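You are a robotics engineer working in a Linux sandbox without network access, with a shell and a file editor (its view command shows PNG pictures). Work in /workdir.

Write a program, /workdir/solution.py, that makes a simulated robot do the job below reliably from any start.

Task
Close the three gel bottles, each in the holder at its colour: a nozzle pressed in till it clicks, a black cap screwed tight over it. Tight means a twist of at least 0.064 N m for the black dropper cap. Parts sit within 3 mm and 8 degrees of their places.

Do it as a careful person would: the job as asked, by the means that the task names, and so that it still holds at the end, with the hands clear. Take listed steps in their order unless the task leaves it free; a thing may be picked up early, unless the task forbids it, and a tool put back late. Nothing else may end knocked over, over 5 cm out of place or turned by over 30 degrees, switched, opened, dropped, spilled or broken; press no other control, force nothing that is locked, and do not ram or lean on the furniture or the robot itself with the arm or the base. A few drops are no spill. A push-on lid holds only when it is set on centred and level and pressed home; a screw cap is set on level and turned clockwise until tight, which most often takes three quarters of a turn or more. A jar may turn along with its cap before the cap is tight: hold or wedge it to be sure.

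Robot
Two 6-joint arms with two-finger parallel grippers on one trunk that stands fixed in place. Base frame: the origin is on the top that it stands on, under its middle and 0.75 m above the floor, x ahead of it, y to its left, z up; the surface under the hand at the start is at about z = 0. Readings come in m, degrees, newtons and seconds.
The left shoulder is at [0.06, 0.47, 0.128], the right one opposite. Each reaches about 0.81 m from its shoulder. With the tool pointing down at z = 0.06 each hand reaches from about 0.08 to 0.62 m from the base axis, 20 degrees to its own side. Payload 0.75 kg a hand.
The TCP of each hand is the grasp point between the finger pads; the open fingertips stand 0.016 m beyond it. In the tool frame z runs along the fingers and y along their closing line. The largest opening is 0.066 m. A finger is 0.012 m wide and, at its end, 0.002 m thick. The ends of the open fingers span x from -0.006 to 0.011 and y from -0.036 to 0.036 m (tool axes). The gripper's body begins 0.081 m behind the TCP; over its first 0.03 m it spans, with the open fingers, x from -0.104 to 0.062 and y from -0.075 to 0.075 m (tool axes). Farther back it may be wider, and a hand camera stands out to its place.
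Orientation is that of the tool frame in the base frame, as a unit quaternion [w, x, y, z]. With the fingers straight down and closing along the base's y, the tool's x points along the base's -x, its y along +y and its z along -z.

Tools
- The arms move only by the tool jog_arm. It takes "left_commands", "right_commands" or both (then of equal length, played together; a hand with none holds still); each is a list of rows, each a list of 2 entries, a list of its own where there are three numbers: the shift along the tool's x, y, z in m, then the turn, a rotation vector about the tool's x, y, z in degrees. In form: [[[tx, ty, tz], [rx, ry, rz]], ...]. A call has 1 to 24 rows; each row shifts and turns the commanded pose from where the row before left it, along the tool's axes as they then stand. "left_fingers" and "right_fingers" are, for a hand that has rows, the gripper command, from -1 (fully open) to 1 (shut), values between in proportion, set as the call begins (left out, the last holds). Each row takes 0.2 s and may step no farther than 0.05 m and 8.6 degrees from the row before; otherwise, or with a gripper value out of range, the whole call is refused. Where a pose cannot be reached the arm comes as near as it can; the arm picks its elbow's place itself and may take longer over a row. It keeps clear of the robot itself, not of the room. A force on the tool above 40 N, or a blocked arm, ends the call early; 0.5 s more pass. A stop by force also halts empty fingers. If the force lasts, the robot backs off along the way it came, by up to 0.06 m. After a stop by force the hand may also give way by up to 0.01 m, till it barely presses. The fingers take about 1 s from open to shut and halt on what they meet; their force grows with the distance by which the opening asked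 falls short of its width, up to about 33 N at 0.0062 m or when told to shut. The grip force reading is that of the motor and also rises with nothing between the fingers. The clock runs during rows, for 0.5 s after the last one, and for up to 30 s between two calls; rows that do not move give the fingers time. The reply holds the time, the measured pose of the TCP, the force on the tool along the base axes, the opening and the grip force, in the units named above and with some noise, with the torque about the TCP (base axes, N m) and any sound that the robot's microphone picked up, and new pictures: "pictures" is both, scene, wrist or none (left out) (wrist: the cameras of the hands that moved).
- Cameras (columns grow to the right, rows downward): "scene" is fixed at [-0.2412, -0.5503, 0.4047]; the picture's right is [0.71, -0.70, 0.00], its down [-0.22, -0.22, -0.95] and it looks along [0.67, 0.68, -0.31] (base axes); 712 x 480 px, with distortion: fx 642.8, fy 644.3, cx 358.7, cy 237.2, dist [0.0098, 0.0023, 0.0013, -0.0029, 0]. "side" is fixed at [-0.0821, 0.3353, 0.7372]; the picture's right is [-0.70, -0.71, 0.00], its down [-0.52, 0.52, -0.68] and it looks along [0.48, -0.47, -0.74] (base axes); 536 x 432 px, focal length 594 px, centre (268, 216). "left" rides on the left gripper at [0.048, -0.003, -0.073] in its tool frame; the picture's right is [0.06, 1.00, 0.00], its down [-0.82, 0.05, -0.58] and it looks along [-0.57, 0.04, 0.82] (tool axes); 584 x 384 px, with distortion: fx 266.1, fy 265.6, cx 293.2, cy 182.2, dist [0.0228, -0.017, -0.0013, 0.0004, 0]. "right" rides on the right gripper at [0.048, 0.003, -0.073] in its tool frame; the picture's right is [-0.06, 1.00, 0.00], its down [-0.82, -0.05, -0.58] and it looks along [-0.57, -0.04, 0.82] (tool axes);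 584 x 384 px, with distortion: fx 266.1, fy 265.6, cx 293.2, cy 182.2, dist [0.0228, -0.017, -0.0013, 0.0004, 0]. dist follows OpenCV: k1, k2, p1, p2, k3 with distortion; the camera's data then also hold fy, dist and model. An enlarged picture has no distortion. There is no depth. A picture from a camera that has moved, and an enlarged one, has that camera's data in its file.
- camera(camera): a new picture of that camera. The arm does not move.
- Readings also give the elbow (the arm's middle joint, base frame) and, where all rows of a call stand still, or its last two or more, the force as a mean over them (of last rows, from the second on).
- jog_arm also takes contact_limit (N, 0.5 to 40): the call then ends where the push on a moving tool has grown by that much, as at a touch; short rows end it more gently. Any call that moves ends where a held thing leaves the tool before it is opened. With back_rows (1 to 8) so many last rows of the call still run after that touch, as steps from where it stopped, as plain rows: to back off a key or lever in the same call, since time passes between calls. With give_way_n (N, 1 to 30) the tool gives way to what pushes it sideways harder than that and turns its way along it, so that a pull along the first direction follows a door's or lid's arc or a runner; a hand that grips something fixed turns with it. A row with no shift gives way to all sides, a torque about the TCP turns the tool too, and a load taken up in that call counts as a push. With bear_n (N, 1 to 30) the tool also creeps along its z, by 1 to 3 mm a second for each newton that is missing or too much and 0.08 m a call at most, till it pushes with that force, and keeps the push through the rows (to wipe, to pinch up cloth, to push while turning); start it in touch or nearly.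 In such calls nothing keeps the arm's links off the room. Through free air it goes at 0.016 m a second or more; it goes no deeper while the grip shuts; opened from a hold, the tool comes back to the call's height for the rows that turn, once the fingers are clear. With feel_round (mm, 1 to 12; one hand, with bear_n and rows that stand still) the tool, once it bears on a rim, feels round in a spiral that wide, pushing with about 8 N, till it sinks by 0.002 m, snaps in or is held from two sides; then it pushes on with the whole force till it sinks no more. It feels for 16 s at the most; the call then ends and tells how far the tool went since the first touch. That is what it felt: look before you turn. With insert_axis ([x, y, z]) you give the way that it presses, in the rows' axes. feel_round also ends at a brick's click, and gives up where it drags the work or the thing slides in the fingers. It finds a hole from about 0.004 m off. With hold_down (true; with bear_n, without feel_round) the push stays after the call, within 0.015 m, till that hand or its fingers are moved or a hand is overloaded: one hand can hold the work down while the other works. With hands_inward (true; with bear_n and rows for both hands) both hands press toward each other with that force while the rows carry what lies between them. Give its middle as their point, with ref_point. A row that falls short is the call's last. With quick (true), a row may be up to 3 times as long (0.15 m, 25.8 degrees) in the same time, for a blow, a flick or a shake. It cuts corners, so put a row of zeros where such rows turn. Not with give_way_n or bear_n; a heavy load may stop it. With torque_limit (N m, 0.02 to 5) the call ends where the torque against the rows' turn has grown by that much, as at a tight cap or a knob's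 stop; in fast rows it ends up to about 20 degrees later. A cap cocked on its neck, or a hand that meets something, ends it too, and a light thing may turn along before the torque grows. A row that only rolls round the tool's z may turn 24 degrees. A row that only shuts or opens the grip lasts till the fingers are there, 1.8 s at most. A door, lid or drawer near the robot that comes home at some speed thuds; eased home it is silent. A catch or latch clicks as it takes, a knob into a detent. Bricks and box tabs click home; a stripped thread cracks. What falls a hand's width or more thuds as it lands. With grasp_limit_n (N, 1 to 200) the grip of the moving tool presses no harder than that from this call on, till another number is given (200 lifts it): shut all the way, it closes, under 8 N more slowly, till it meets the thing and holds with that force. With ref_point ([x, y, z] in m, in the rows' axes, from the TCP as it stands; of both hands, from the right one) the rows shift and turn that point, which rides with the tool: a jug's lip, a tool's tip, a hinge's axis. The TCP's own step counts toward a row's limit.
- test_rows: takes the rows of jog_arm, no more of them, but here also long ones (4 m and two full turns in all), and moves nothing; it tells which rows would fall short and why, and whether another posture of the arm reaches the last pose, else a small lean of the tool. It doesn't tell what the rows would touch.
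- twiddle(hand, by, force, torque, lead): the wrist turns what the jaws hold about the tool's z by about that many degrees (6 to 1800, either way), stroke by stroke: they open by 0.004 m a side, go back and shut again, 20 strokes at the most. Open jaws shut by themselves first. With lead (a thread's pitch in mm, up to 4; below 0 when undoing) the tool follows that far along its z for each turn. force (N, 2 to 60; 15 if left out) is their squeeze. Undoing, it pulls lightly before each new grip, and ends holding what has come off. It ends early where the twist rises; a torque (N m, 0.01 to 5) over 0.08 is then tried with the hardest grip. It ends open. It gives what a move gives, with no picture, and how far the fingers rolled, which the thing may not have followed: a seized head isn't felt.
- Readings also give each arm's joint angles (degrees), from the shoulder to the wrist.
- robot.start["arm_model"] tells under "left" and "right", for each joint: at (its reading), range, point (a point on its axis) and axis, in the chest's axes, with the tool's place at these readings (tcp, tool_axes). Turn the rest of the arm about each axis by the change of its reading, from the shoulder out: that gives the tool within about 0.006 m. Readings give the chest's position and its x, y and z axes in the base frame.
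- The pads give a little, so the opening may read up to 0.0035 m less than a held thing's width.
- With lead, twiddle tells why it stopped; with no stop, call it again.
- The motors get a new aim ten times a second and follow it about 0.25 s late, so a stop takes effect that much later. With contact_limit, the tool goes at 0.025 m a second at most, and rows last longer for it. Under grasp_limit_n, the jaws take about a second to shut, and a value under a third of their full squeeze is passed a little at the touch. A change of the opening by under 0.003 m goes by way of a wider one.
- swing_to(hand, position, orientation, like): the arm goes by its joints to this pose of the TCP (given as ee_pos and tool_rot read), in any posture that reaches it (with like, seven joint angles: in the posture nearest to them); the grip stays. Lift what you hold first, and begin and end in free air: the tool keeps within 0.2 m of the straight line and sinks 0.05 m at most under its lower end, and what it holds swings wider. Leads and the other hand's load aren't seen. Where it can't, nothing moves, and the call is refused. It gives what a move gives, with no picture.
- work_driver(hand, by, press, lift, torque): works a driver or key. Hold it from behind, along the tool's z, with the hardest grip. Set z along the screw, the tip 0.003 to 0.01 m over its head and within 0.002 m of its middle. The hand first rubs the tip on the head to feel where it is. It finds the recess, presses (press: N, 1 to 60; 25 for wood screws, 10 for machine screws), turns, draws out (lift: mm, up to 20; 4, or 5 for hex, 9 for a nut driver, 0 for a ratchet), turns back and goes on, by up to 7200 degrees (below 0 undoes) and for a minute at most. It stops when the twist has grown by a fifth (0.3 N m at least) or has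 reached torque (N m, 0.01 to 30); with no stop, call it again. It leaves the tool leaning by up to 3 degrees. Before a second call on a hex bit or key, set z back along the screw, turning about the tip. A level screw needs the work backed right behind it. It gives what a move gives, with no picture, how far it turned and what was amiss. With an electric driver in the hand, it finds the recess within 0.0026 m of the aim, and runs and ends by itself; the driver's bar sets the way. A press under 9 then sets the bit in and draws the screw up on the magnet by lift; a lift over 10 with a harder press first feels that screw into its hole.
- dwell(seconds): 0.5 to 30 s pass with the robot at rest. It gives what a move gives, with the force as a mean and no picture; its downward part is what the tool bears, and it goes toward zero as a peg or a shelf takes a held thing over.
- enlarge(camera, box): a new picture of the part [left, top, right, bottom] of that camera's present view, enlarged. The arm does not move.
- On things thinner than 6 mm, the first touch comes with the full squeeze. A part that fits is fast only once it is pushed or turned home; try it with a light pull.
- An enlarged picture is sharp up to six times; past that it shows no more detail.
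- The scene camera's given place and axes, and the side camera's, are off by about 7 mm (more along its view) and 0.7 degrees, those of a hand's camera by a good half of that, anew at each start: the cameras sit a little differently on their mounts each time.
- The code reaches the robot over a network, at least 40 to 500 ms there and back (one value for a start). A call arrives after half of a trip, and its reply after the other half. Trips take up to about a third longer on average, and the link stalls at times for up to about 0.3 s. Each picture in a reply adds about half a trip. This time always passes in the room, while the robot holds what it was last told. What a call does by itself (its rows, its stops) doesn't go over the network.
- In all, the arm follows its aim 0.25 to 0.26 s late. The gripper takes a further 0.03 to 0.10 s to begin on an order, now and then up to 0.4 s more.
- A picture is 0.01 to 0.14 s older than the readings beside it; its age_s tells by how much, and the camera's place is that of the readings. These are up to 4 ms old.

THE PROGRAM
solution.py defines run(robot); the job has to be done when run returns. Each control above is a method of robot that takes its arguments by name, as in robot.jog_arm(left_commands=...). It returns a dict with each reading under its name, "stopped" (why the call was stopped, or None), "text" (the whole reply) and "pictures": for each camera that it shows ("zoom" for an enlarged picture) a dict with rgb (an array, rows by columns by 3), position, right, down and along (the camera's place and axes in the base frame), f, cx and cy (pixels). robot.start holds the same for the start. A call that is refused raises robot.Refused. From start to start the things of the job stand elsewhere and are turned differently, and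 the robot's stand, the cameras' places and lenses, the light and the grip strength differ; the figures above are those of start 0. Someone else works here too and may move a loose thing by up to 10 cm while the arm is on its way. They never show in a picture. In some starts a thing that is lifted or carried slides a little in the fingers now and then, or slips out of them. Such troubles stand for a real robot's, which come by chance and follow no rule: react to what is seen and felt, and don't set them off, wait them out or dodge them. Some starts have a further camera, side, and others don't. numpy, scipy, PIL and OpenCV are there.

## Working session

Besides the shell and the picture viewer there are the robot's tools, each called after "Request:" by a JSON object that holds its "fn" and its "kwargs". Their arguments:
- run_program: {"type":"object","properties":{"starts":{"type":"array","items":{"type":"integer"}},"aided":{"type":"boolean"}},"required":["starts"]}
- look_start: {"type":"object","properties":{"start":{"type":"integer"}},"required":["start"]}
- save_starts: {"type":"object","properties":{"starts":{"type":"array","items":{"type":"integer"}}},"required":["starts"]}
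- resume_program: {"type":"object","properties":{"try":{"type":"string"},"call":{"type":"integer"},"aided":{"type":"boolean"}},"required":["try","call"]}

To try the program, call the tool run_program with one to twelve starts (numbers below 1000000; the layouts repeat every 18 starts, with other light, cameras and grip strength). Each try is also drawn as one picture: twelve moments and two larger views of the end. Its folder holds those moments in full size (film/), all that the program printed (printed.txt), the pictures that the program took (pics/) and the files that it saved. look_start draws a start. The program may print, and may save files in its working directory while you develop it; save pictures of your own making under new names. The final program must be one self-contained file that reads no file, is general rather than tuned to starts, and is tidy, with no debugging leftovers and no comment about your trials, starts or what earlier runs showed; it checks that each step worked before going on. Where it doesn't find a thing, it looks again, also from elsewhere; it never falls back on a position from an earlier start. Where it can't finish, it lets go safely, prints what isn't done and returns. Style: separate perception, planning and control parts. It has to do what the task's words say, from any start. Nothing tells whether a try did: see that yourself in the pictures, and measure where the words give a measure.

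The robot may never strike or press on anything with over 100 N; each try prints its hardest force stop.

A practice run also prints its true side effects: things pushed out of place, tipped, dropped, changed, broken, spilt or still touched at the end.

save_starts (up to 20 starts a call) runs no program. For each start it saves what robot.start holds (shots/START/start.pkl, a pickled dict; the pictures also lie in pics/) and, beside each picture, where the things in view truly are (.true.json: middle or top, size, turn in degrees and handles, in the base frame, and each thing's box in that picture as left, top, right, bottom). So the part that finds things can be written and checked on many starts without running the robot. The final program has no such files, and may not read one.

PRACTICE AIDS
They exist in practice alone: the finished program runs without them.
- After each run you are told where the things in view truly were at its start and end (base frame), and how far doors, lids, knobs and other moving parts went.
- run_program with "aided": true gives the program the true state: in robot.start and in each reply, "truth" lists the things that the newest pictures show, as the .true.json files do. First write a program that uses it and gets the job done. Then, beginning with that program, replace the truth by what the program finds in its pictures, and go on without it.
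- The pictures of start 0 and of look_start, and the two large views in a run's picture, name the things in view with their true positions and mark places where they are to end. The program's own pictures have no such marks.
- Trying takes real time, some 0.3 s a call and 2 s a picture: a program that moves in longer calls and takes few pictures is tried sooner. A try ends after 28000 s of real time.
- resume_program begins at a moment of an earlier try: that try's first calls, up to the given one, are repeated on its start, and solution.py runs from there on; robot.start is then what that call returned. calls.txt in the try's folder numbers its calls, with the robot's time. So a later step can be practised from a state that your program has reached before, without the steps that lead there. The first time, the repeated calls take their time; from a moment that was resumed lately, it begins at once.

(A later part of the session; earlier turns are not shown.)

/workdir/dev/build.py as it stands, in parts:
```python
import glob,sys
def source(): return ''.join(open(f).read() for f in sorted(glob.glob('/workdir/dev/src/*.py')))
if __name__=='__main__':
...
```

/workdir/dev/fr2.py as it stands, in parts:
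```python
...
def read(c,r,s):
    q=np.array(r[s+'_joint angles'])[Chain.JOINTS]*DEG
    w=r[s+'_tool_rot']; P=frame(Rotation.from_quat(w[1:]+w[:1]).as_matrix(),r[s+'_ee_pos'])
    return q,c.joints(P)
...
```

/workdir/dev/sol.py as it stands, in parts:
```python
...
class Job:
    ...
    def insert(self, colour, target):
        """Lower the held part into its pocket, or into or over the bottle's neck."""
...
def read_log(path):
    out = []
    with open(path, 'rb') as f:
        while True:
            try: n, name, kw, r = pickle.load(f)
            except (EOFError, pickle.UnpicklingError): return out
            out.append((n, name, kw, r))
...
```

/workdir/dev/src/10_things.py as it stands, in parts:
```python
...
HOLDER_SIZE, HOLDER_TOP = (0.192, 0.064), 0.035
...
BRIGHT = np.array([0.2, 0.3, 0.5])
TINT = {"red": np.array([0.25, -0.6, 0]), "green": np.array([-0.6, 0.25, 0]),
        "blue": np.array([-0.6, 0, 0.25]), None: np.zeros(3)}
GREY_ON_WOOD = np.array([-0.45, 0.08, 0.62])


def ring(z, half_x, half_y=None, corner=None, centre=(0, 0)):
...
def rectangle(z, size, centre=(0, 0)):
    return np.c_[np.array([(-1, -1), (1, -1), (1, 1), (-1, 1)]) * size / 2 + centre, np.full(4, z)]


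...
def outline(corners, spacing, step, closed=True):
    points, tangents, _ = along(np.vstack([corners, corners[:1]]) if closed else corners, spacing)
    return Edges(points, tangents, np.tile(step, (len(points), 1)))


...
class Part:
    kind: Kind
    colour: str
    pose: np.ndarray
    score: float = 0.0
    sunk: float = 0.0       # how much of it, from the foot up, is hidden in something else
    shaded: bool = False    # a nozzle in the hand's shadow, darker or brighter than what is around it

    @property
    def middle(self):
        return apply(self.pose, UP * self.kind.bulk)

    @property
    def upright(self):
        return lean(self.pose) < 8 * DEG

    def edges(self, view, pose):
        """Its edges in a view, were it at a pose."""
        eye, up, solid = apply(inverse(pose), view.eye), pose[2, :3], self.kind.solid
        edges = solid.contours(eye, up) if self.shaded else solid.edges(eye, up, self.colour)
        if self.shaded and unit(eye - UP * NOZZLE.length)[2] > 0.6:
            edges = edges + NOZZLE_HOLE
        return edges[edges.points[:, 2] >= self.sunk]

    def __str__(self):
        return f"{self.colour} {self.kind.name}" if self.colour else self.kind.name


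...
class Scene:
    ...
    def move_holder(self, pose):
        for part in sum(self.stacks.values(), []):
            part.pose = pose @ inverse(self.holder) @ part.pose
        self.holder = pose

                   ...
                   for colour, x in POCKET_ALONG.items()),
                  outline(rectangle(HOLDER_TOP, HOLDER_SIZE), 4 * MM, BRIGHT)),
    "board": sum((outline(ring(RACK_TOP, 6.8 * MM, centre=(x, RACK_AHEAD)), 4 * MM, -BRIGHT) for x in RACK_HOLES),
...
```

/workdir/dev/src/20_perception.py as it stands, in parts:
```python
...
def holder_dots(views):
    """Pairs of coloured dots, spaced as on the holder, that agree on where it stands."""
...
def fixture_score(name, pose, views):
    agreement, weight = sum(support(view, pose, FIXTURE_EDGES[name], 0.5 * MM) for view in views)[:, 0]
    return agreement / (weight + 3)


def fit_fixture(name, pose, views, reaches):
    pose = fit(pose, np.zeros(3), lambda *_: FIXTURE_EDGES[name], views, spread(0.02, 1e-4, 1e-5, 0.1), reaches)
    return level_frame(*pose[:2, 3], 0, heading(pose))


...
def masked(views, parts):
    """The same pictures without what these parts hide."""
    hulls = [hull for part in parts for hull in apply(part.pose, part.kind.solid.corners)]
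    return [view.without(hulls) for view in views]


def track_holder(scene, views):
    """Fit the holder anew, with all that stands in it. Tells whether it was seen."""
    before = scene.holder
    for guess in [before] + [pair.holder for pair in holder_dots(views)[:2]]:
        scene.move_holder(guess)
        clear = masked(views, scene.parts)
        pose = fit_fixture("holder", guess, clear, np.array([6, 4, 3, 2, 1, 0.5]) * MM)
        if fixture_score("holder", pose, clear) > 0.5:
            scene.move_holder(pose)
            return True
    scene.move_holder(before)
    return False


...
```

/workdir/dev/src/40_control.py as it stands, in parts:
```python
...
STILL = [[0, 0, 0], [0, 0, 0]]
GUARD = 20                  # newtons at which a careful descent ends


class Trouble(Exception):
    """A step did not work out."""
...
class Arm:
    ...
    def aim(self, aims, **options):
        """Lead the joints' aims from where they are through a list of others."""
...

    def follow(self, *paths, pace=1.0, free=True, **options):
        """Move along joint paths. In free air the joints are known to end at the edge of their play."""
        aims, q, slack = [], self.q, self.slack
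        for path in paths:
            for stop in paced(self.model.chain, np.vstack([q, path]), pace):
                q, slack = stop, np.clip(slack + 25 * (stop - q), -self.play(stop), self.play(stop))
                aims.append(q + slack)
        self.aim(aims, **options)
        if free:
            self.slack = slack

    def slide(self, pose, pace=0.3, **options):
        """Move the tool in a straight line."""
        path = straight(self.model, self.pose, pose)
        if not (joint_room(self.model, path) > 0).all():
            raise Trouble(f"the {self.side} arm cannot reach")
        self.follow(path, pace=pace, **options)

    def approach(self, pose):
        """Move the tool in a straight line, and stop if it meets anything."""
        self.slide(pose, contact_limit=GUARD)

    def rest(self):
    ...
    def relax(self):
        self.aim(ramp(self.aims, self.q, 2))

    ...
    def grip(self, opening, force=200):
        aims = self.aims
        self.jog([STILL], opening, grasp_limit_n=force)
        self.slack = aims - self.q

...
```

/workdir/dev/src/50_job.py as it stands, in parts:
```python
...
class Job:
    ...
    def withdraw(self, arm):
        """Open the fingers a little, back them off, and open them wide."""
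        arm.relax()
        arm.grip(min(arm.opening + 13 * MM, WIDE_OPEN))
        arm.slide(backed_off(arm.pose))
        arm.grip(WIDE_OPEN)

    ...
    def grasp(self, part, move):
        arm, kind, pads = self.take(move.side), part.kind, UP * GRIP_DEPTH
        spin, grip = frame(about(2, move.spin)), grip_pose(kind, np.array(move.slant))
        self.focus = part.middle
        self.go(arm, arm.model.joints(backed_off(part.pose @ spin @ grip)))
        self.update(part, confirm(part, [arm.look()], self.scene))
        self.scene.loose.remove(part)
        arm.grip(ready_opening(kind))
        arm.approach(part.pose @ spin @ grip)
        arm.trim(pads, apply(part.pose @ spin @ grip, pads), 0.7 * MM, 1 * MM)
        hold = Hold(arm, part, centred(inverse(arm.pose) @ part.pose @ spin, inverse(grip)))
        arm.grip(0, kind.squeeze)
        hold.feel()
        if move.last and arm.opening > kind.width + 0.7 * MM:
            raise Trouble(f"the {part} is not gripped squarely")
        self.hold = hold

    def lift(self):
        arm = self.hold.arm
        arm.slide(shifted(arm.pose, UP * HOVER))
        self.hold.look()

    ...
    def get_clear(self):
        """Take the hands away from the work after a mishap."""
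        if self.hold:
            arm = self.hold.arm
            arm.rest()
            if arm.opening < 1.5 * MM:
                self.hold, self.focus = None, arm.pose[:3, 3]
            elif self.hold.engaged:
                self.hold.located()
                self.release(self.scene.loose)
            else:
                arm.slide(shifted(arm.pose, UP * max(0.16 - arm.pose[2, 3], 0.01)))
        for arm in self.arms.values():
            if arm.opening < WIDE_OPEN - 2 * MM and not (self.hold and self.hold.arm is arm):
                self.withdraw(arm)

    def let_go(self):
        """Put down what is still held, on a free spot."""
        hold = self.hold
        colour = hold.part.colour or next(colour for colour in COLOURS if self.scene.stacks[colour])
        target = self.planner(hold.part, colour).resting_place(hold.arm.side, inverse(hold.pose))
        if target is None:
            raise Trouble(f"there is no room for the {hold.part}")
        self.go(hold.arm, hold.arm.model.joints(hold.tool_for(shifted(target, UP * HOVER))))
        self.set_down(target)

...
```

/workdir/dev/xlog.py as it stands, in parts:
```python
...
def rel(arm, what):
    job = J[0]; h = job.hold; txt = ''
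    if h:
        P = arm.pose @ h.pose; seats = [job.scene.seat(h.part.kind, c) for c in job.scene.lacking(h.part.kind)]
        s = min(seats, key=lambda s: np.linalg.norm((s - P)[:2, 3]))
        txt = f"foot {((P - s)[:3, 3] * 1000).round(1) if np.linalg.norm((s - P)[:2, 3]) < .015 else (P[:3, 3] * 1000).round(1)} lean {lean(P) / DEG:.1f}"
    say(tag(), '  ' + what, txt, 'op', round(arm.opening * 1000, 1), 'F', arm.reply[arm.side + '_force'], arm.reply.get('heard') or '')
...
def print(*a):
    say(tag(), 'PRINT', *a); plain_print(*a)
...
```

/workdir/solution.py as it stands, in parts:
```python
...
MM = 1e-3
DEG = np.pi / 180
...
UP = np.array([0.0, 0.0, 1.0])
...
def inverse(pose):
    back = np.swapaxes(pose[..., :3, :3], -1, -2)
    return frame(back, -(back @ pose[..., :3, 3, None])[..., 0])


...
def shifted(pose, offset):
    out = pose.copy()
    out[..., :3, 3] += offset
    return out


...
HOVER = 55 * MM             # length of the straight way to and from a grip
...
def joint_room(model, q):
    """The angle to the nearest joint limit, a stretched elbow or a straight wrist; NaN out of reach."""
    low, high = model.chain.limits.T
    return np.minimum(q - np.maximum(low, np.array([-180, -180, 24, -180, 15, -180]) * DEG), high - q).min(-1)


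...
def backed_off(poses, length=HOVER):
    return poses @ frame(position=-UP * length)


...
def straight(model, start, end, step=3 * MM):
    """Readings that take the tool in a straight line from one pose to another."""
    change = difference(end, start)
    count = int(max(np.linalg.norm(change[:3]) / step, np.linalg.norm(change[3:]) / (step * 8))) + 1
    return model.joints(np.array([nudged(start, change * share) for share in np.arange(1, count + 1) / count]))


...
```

```bash
cd /workdir; for n in 727 730; do echo == $n; awk '/PICK nozzle.*last/{f=1} /PICK cap/{f=0} f' runs/017_start$n/log.txt | grep -E "PICK|TRUE|press|lower|!!|DONE|shut" | cut -c1-150; done; cat > dev/t.py <<'E'
from off import *
for n in (727,730):
    L=read_log(f'/workdir/runs/017_start{n}/log.pkl'); last={}
    for k,name,kw,r in L:
        for t in r.get('truth') or []:
            if 'nozzle' in t['name'] and t['centre'][2]>.09 and t['centre'][2]<.102:
                key=tuple(np.round(np.array(t['centre'][:2])/.03)); v=(t['centre'][2],t['tilt'])
                if last.get(key)!=v: print(n,k,t['centre'],t['tilt']); last[key]=v
E
python3 dev/t.py
```

```text
== 727
 179    404 PICK nozzle [441.  66.  22.] lean 0 sc 0.73 left slant 0 cost 0.5 last
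 192    430   shut  op 12.7 F [6.8, -8.0, -0.4] 
 196    437   TRUE nozzle part [4.2 0.4 1.2] seat [ 3.8 -0.5 -0. ] rel(tool) [ 0.6  0.8 -1.2]
 201    446   lower 7.2 foot [-0.4 -0.5  8.5] lean 0.5 op 12.7 F [-3.3, 8.3, 1.8] 
 202    447   press 3.5 foot [-0.2 -0.4  8.1] lean 0.7 op 12.7 F [1.2, -1.1, 7.7] 
 203    448   press 9 foot [-0.8  0.1  6. ] lean 1.0 op 12.7 F [1.2, -1.5, 11.1] 
 204    450   !! left None snap
 204    450   press 13 foot [-0.5  0.3  1.5] lean 1.4 op 12.7 F [3.5, -4.6, 13.3] snap
 208    455 DONE [1, 1, 2]
 208    455 PICK nozzle [448. 140.  22.] lean 0 sc 0.63 left slant 0 cost 0.0 last
 216    471   shut  op 12.7 F [0.5, -0.9, 0.2] 
 220    478   TRUE nozzle part [ 3.8 -0.7  0.3] seat [ 3.3 -0.3 -0. ] rel(tool) [-0.5  0.2 -0.3]
 230    496   lower 7.8 foot [-0.2  0.2  8.6] lean 0.6 op 12.6 F [-0.3, 0.3, 4.4] 
 231    497   press 3.5 foot [-0.5  0.1  7.6] lean 0.7 op 12.7 F [0.2, 0.3, 5.2] 
 232    499   press 3.5 foot [-0.6  0.1  7.2] lean 0.7 op 12.7 F [-0.3, -0.5, 6.6] 
 233    500   press 9 foot [-0.9  0.3  5.2] lean 0.7 op 12.7 F [3.2, -4.7, 12.5] 
 234    502   !! left None snap
 234    502   press 13 foot [-1.7  1.6 -0.1] lean 1.5 op 12.3 F [3.1, -4.4, 10.9] snap
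 238    507 DONE [2, 1, 2]
 244    523 PICK nozzle [468.  98.   9.] lean 101 sc 0.82 left slant 108 cost 6.4 to [293. 280.  20.] lean 102
 258    557   shut  op 14.7 F [-3.9, 4.2, -0.3] 
 265    574   press 2.5 foot [292.9 281.6  21.5] lean 101.6 op 14.7 F [0.6, 0.4, 2.6] 
 275    594 PICK nozzle [280. 280.  19.] lean 101 sc 0.78 left slant -56 cost 5.9 to [280. 280.   9.] lean 0
 284    619   shut  op 15.5 F [0.4, -0.1, 0.1] 
 291    637   press 2.5 foot [279.8 279.   10.6] lean 0.4 op 12.3 F [-1.8, -1.4, 9.6] 
 295    642 PICK nozzle [280. 279.  22.] lean 0 sc 0.84 left slant 0 cost 0.0 last
 306    665   shut  op 12.6 F [1.3, -0.9, -0.3] 
 310    673   TRUE nozzle part [3.6 0.5 1. ] seat [ 3.5 -0.3 -0. ] rel(tool) [ 0.4  0.6 -1. ]
 321    693   lower 7.1 foot [-0.5  0.8  8.8] lean 0.7 op 12.6 F [-0.4, 0.8, 4.2] 
 322    694   press 3.5 foot [-0.9  1.2  7.7] lean 0.9 op 12.6 F [3.4, -4.0, 5.6] 
 323    696   press 3.5 foot [-0.9  1.2  7.1] lean 1.0 op 12.6 F [4.9, -5.3, 8.1] 
 324    697   press 9 foot [-1.1  1.5  5.8] lean 1.1 op 12.6 F [2.6, -3.0, 11.5] 
 325    698   !! left None snap
 325    698   press 13 foot [-1.9  2.1  2.1] lean 1.7 op 12.6 F [3.7, -3.6, 12.4] snap
 329    704 DONE [2, 2, 2]
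== 730
 132    310 PICK nozzle [304.  23.  22.] lean 0 sc 0.72 left slant 0 cost 0.2 last
 139    324   shut  op 12.5 F [1.8, -5.9, 0.4] 
 143    333   TRUE nozzle part [ 2.7 -1.1  1. ] seat [ 2.2 -0.5 -0. ] rel(tool) [-0.8  0.3 -1. ]
 151    348   lower 7.3 foot [ 0.5 -0.4  9.5] lean 0.3 op 12.5 F [-1.1, -1.3, 5.6] 
 152    350   press 3.5 foot [-0.1 -0.5  6.7] lean 0.5 op 12.5 F [1.9, -5.4, 9.4] 
 153    351   press 3.5 foot [ 0.2 -0.6  5.6] lean 0.4 op 12.5 F [-0.9, 2.7, 7.9] 
 154    353   press 3.5 foot [ 0.1 -0.5  5.5] lean 0.5 op 12.5 F [0.1, -0.1, 10.3] 
 155    354   !! left None snap
 155    354   press 9 foot [-0.  -0.1  1.1] lean 0.6 op 12.5 F [-2.1, 4.8, 9.4] snap
 159    360 DONE [1, 1, 2]
 159    360 PICK nozzle [324. -24.  22.] lean 0 sc 0.78 right slant 0 cost 1.7 last
 170    387   shut  op 12.3 F [0.6, -0.1, 0.1] 
 174    397   TRUE nozzle part [ 2.4 -0.9  0.8] seat [ 3.5 -1.  -0. ] rel(tool) [ 0.1  1.  -0.8]
 185    418   lower 8.9 foot [-0.   0.1  7.4] lean 0.9 op 12.3 F [-1.7, -8.5, 2.9] 
 186    419   press 3.5 foot [-0.  -0.3  6. ] lean 1.1 op 12.3 F [-0.8, -5.7, 6.5] 
 187    421   press 3.5 foot [-0.  -0.3  5.6] lean 1.2 op 12.3 F [-1.4, -6.1, 8.1] 
 188    422   !! right None snap
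 188    422   press 9 foot [-0.2 -0.9  1.6] lean 1.6 op 12.3 F [0.5, -3.1, 8.5] snap
 192    428 DONE [2, 1, 2]
 192    428 PICK nozzle [357. 126.  22.] lean 0 sc 0.72 left slant 0 cost 0.3 last
 202    453   shut  op 12.3 F [2.5, -2.5, 0.4] 
 206    463   TRUE nozzle part [ 4.  -2.4  0.9] seat [ 3.2 -2.1  0. ] rel(tool) [-0.3  0.7 -0.9]
 212    474   lower 6.9 foot [-0.  -0.6  9.5] lean 0.4 op 12.4 F [-0.5, 5.2, 1.2] 
 213    476   press 3.5 foot [-0.7  0.1  7.6] lean 0.5 op 12.4 F [0.3, -2.8, 6.0] 
 214    477   press 3.5 foot [-0.5  0.1  5.7] lean 0.5 op 12.3 F [0.8, -6.9, 10.2] 
 215    479   press 3.5 foot [-0.4 -0.   5.5] lean 0.4 op 12.3 F [-0.1, -5.8, 9.6] 
 216    480   press 9 foot [-0.4  0.4  4.4] lean 0.6 op 12.2 F [1.3, -5.9, 13.6] 
 217    482   !! left None snap
 217    482   press 13 foot [-0.8  1.4  0.6] lean 1.1 op 12.5 F [0.4, -4.5, 14.5] snap
 221    488 DONE [2, 2, 2]
727 204 [0.267, 0.067, 0.098] 1
727 234 [0.269, 0.13, 0.099] 6
727 325 [0.271, 0.192, 0.099] 3
727 326 [0.27, 0.13, 0.099] 5
727 327 [0.273, 0.191, 0.099] 2
727 351 [0.267, 0.067, 0.098] 0
727 353 [0.267, 0.067, 0.098] 1
727 379 [0.267, 0.067, 0.098] 0
727 390 [0.267, 0.067, 0.098] 1
727 391 [0.267, 0.067, 0.098] 0
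727 399 [0.267, 0.067, 0.098] 1
727 405 [0.267, 0.067, 0.098] 0
727 408 [0.267, 0.067, 0.098] 1
727 409 [0.267, 0.067, 0.098] 0
727 410 [0.273, 0.191, 0.099] 1
727 413 [0.269, 0.13, 0.099] 4
727 423 [0.267, 0.067, 0.098] 1
727 424 [0.267, 0.067, 0.098] 0
727 429 [0.267, 0.067, 0.098] 1
727 430 [0.267, 0.067, 0.098] 0
727 443 [0.268, 0.067, 0.098] 1
727 470 [0.267, 0.067, 0.098] 0
727 555 [0.27, 0.129, 0.098] 4
727 562 [0.27, 0.129, 0.099] 4
727 567 [0.27, 0.129, 0.098] 4
727 589 [0.27, 0.13, 0.099] 4
727 599 [0.27, 0.13, 0.098] 4
727 631 [0.27, 0.13, 0.098] 3
727 708 [0.272, 0.193, 0.099] 2
727 711 [0.273, 0.192, 0.099] 1
727 844 [0.269, 0.131, 0.098] 2
730 155 [0.241, 0.003, 0.098] 0
730 188 [0.179, -0.005, 0.099] 1
730 217 [0.117, -0.009, 0.098] 5
730 219 [0.117, -0.01, 0.098] 4
730 243 [0.117, -0.012, 0.099] 3
730 244 [0.117, -0.013, 0.099] 2
730 247 [0.117, -0.013, 0.099] 3
730 251 [0.115, -0.012, 0.099] 4
730 257 [0.117, -0.011, 0.098] 4
730 275 [0.117, -0.011, 0.099] 4
730 276 [0.117, -0.011, 0.098] 4
730 277 [0.117, -0.011, 0.098] 3
730 400 [0.239, 0.0, 0.098] 1
730 401 [0.239, -0.002, 0.099] 2
730 402 [0.24, -0.002, 0.098] 2
730 405 [0.239, -0.001, 0.098] 1
730 413 [0.239, 0.0, 0.098] 0
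730 420 [0.117, -0.013, 0.098] 2
730 478 [0.24, -0.001, 0.098] 1
730 479 [0.24, -0.001, 0.098] 0
730 493 [0.24, -0.002, 0.098] 1
730 502 [0.24, -0.002, 0.098] 0
730 582 [0.178, -0.008, 0.099] 0
730 583 [0.178, -0.009, 0.099] 1
730 584 [0.178, -0.009, 0.099] 0
730 589 [0.177, -0.009, 0.099] 1
730 647 [0.178, -0.008, 0.099] 0
730 648 [0.177, -0.008, 0.099] 1
730 661 [0.177, -0.008, 0.099] 0
730 662 [0.177, -0.008, 0.099] 1
730 690 [0.178, -0.008, 0.099] 0
730 692 [0.178, -0.008, 0.099] 1
730 696 [0.178, -0.008, 0.099] 0
730 705 [0.178, -0.008, 0.099] 1
730 713 [0.178, -0.008, 0.099] 0
```

```bash
cd /workdir; cat > dev/t_noz.py <<'E'
from off import *
import re
for run in sys.argv[1:]:
    L=read_log(run+'/log.pkl'); txt=open(run+'/log.txt').read().split('\n'); D={n:r for n,_,_,r in L}
    for n,name,kw,r in L:
        if 'snap' in str(r.get('heard')):
            side='left' if 'left_commands' in kw else 'right'; tcp=np.array(r[side+'_ee_pos']); out=[]
            for k in list(range(n-6,n+5))+[L[-1][0]-3]:
                T=D[k].get('truth') or []
                f=lambda w:min([t for t in T if w in t['name']],key=lambda t:np.linalg.norm(np.array(t['centre'][:2])-tcp[:2]),default=None)
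                a,b=f('nozzle'),f('gel')
                if a and b and np.linalg.norm(np.array(a['centre'][:2])-tcp[:2])<.02: out.append(f"{'*' if k==n else ''}{a['centre'][2]*1000-98:.0f}:{a['tilt']}/{b['tilt']}")
            tr=[l for l in txt if 'TRUE' in l and int(l.split()[0])<n]
            print(run[-3:],n,side[0],' '.join(out).ljust(85),tr[-1].split('rel(tool)')[1] if tr else '')
E
python3 dev/t_noz.py runs/016_* runs/017_start7{20,23,27,30}; python3 - <<'E'
import sys; sys.path.insert(0,'/workdir/dev')
from off import *
L=read_log('/workdir/runs/017_start727/log.pkl'); print([t for t in L[234][3]['truth'] if 'nozzle' in t['name']][:1])
E
```

```text
367 170 l 13:1/0 12:1/0 9:1/1 6:1/0 5:1/0 4:0/0 *0:1/0 0:1/0 0:1/0 0:1/0 0:1/0 0:0/0            
367 206 l 7:1/1 5:1/0 5:1/0 4:1/0 4:1/0 2:1/0 *0:1/0 0:1/0 0:3/2 0:1/0 0:1/0 0:0/0              
370 141 l 13:0/0 12:0/0 7:0/0 5:0/0 5:0/0 2:5/0 *0:6/0 0:5/0 0:4/0 0:4/0 0:4/0 0:2/0            
370 168 r 16:3/0 16:3/0 9:2/0 7:3/1 7:3/1 5:2/1 *1:6/1 1:6/1 1:6/0 1:6/0 1:6/0 1:3/0            
371 189 l 12:1/0 12:1/0 6:1/0 5:1/0 5:1/0 4:1/0 *0:1/0 0:1/0 0:1/0 0:1/0 0:1/0 0:0/0            
720 540 r 13:1/0 13:1/0 8:1/1 7:1/1 7:1/1 5:1/1 *0:1/1 0:1/1 0:0/0 0:0/0 0:0/0 0:0/0             [-0.6  0.1 -0.7]
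720 646 l 10:0/0 17:2/0 11:0/0 6:0/0 5:0/0 5:0/0 *0:1/0 0:1/0 0:1/0 0:1/0 0:1/0 0:0/0            [ 0.1 -0.3 -1.8]
720 705 r 11:1/0 11:1/0 7:1/0 6:1/0 5:1/0 4:1/0 *0:0/0 0:0/1 0:0/0 0:0/0 0:0/0 0:0/0             [-0.6  0.7 -1.3]
723 162 l 8:1/0 7:1/0 6:1/0 5:1/0 5:1/0 3:1/0 *0:1/0 0:1/0 0:0/0 0:0/0 0:0/0 0:0/0               [-0.3 -0.3 -0.9]
723 192 r 14:1/0 8:1/0 7:1/0 6:1/0 5:1/0 4:1/0 *0:1/1 0:1/1 0:1/0 0:1/0 0:1/0 0:0/0              [-0.9  1.  -0.4]
723 287 r 14:1/0 14:1/0 7:0/0 6:0/0 6:1/0 4:0/0 *0:0/0 0:0/0 0:0/0 0:0/0 0:0/0 0:0/0             [ 0.3  0.2 -1.3]
727 204 l 12:1/0 12:1/0 12:1/0 7:0/0 6:0/0 5:0/0 *0:1/0 0:1/0 0:1/0 0:1/0 0:1/0 0:0/0            [ 0.6  0.8 -1.2]
727 234 l 13:1/0 14:1/0 8:1/0 7:1/0 6:1/0 4:1/0 *1:6/0 1:6/0 1:6/0 1:6/0 1:6/0 0:2/0             [-0.5  0.2 -0.3]
727 325 l 13:2/0 13:1/0 8:1/1 7:1/1 6:1/2 5:1/2 *1:3/2 1:3/2 1:2/0 1:2/0 1:2/0 1:1/0             [ 0.4  0.6 -1. ]
730 155 l 15:2/0 12:1/0 8:1/0 5:1/0 4:1/0 4:1/0 *0:0/0 0:0/0 0:0/0 0:0/0 0:0/0 0:0/0             [-0.8  0.3 -1. ]
730 188 r 15:1/0 15:1/0 15:1/0 7:0/0 5:0/0 5:0/0 *1:1/0 1:1/0 1:1/0 1:1/0 1:1/0 1:0/0            [ 0.1  1.  -0.8]
730 217 l 13:3/0 9:3/1 7:3/0 5:3/0 5:2/0 4:2/0 *0:5/0 0:5/0 0:4/0 0:4/0 0:4/0 0:2/0              [-0.3  0.7 -0.9]
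[{'name': 'dropper nozzle', 'centre': [0.269, 0.13, 0.099], 'size': [0.018, 0.018, 0.032], 'yaw': -113.0, 'tilt': 6, 'foot_top_z': [0.082, 0.116]}]
```

```bash
cd /workdir; cp -r dev/src dev/src_v3; python3 - <<'E'
def edit(p,*pairs):
    p='/workdir/dev/src/'+p; s=open(p).read()
    for a,b in pairs:
        assert s.count(a)==1,(p,a,s.count(a)); s=s.replace(a,b)
    open(p,'w').write(s)
edit('10_things.py',("outline(rectangle(HOLDER_TOP, HOLDER_SIZE), 4 * MM, BRIGHT)),","outline(rectangle(HOLDER_TOP, HOLDER_SIZE), 4 * MM, ANY_STEP)),"),
 ('''TINT = {"red": np.array([0.25, -0.6, 0]), "green": np.array([-0.6, 0.25, 0]),
        "blue": np.array([-0.6, 0, 0.25]), None: np.zeros(3)}
GREY_ON_WOOD = np.array([-0.45, 0.08, 0.62])
''','''TINT = {"red": np.array([0.25, -0.6, 0]), "green": np.array([-0.6, 0.25, 0]),
        "blue": np.array([-0.6, 0, 0.25]), None: np.zeros(3)}
GREY_ON_WOOD = np.array([-0.45, 0.08, 0.62])
ANY_STEP = np.zeros(3)
'''))
edit('20_perception.py',('''    before = scene.holder
    for guess in [before] + [pair.holder for pair in holder_dots(views)[:2]]:
        scene.move_holder(guess)
        clear = masked(views, scene.parts)
        pose = fit_fixture("holder", guess, clear, np.array([6, 4, 3, 2, 1, 0.5]) * MM)
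        if fixture_score("holder", pose, clear) > 0.5:
            scene.move_holder(pose)
            return True
    scene.move_holder(before)
    return False
''','''    before, fits = scene.holder, []
    for guess in [before] + [pair.holder for pair in holder_dots(views)[:2]]:
        scene.move_holder(guess)
        clear = masked(views, scene.parts)
        pose = fit_fixture("holder", guess, clear, np.array([6, 4, 3, 2, 1, 0.5]) * MM)
        fits.append((fixture_score("holder", pose, clear) + 0.03 * (guess is before), pose))
    score, pose = max(fits, key=lambda found: found[0])
    scene.move_holder(pose if score > 0.68 else before)
    return score > 0.68
'''))
edit('40_control.py',("GUARD = 20                  # newtons at which a careful descent ends\n",""),
('''        """Move the tool in a straight line, and stop if it meets anything."""
        self.slide(pose, contact_limit=GUARD)
''','''        """Move the tool in a straight line, and give way if it is held up by something."""
        self.slide(pose, pace=0.2)
        if (pose - self.pose)[:3, 3] @ pose[:3, 2] > 7 * MM:
            self.relax()
            raise Trouble(f"something is in the way of the {self.side} hand")

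    def retreat(self, pose):
        """Move the tool in a straight line as far as the arm reaches."""
        path = straight(self.model, self.pose, pose)
        path = path[np.logical_and.accumulate(joint_room(self.model, path) > min(joint_room(self.model, self.q), 0) - DEG)]
        if len(path):
            self.follow(path, pace=0.3)
'''),
('''    def follow(self, *paths, pace=1.0, free=True, **options):''','''    def follow(self, *paths, pace=1.0, free=True):'''),
('''        self.aim(aims, **options)
        if free:''','''        self.aim(aims)
        if free:'''),
('''    def slide(self, pose, pace=0.3, **options):''','''    def slide(self, pose, pace=0.3, free=True):'''),
('''        self.follow(path, pace=pace, **options)''','''        self.follow(path, pace=pace, free=free)'''))
edit('50_job.py',("        arm.slide(backed_off(arm.pose))\n","        arm.retreat(backed_off(arm.pose))\n"),
("        arm.slide(shifted(arm.pose, UP * HOVER))\n","        arm.retreat(shifted(arm.pose, UP * HOVER))\n"),
("                arm.slide(shifted(arm.pose, UP * max(0.16 - arm.pose[2, 3], 0.01)))","                arm.retreat(shifted(arm.pose, UP * max(0.16 - arm.pose[2, 3], 0.01)))"),
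("    pose: np.ndarray\n    engaged","    pose: np.ndarray\n    origin: np.ndarray      # where it was picked up\n    engaged"),
("inverse(grip)))\n        arm.grip(0","inverse(grip)), part.pose @ spin)\n        arm.grip(0"),
('''        """Put down what is still held, on a free spot."""''','''        """Put down what is still held, on a free spot or else where it came from."""'''),
('''        if target is None:
            raise Trouble(f"there is no room for the {hold.part}")
''','''        if target is None:
            target = hold.origin
'''))
E
grep -n "def go" -A8 dev/src/50_job.py | head -12; python3 dev/build.py dev/xlog.py; python3 -c "
import ast;ast.parse(open('/workdir/solution.py').read())"
```

```text
86:    def go(self, arm, q):
87-        load = self.hold.load if self.hold and self.hold.arm is arm else np.zeros((0, 3))
88-        paths = route(arm.model, self.room(arm), arm.q, q, arm.opening, load) if np.isfinite(q).all() else None
89-        if paths is None:
90-            raise NoWay(f"no free way for the {arm.side} arm")
91-        arm.follow(*(path for path in paths if len(path) > 1))
92-
93-    def park(self, arm):
94-        if np.linalg.norm(arm.pose[:3, 3] - self.parked[arm.side][:3, 3]) > 0.03:
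```

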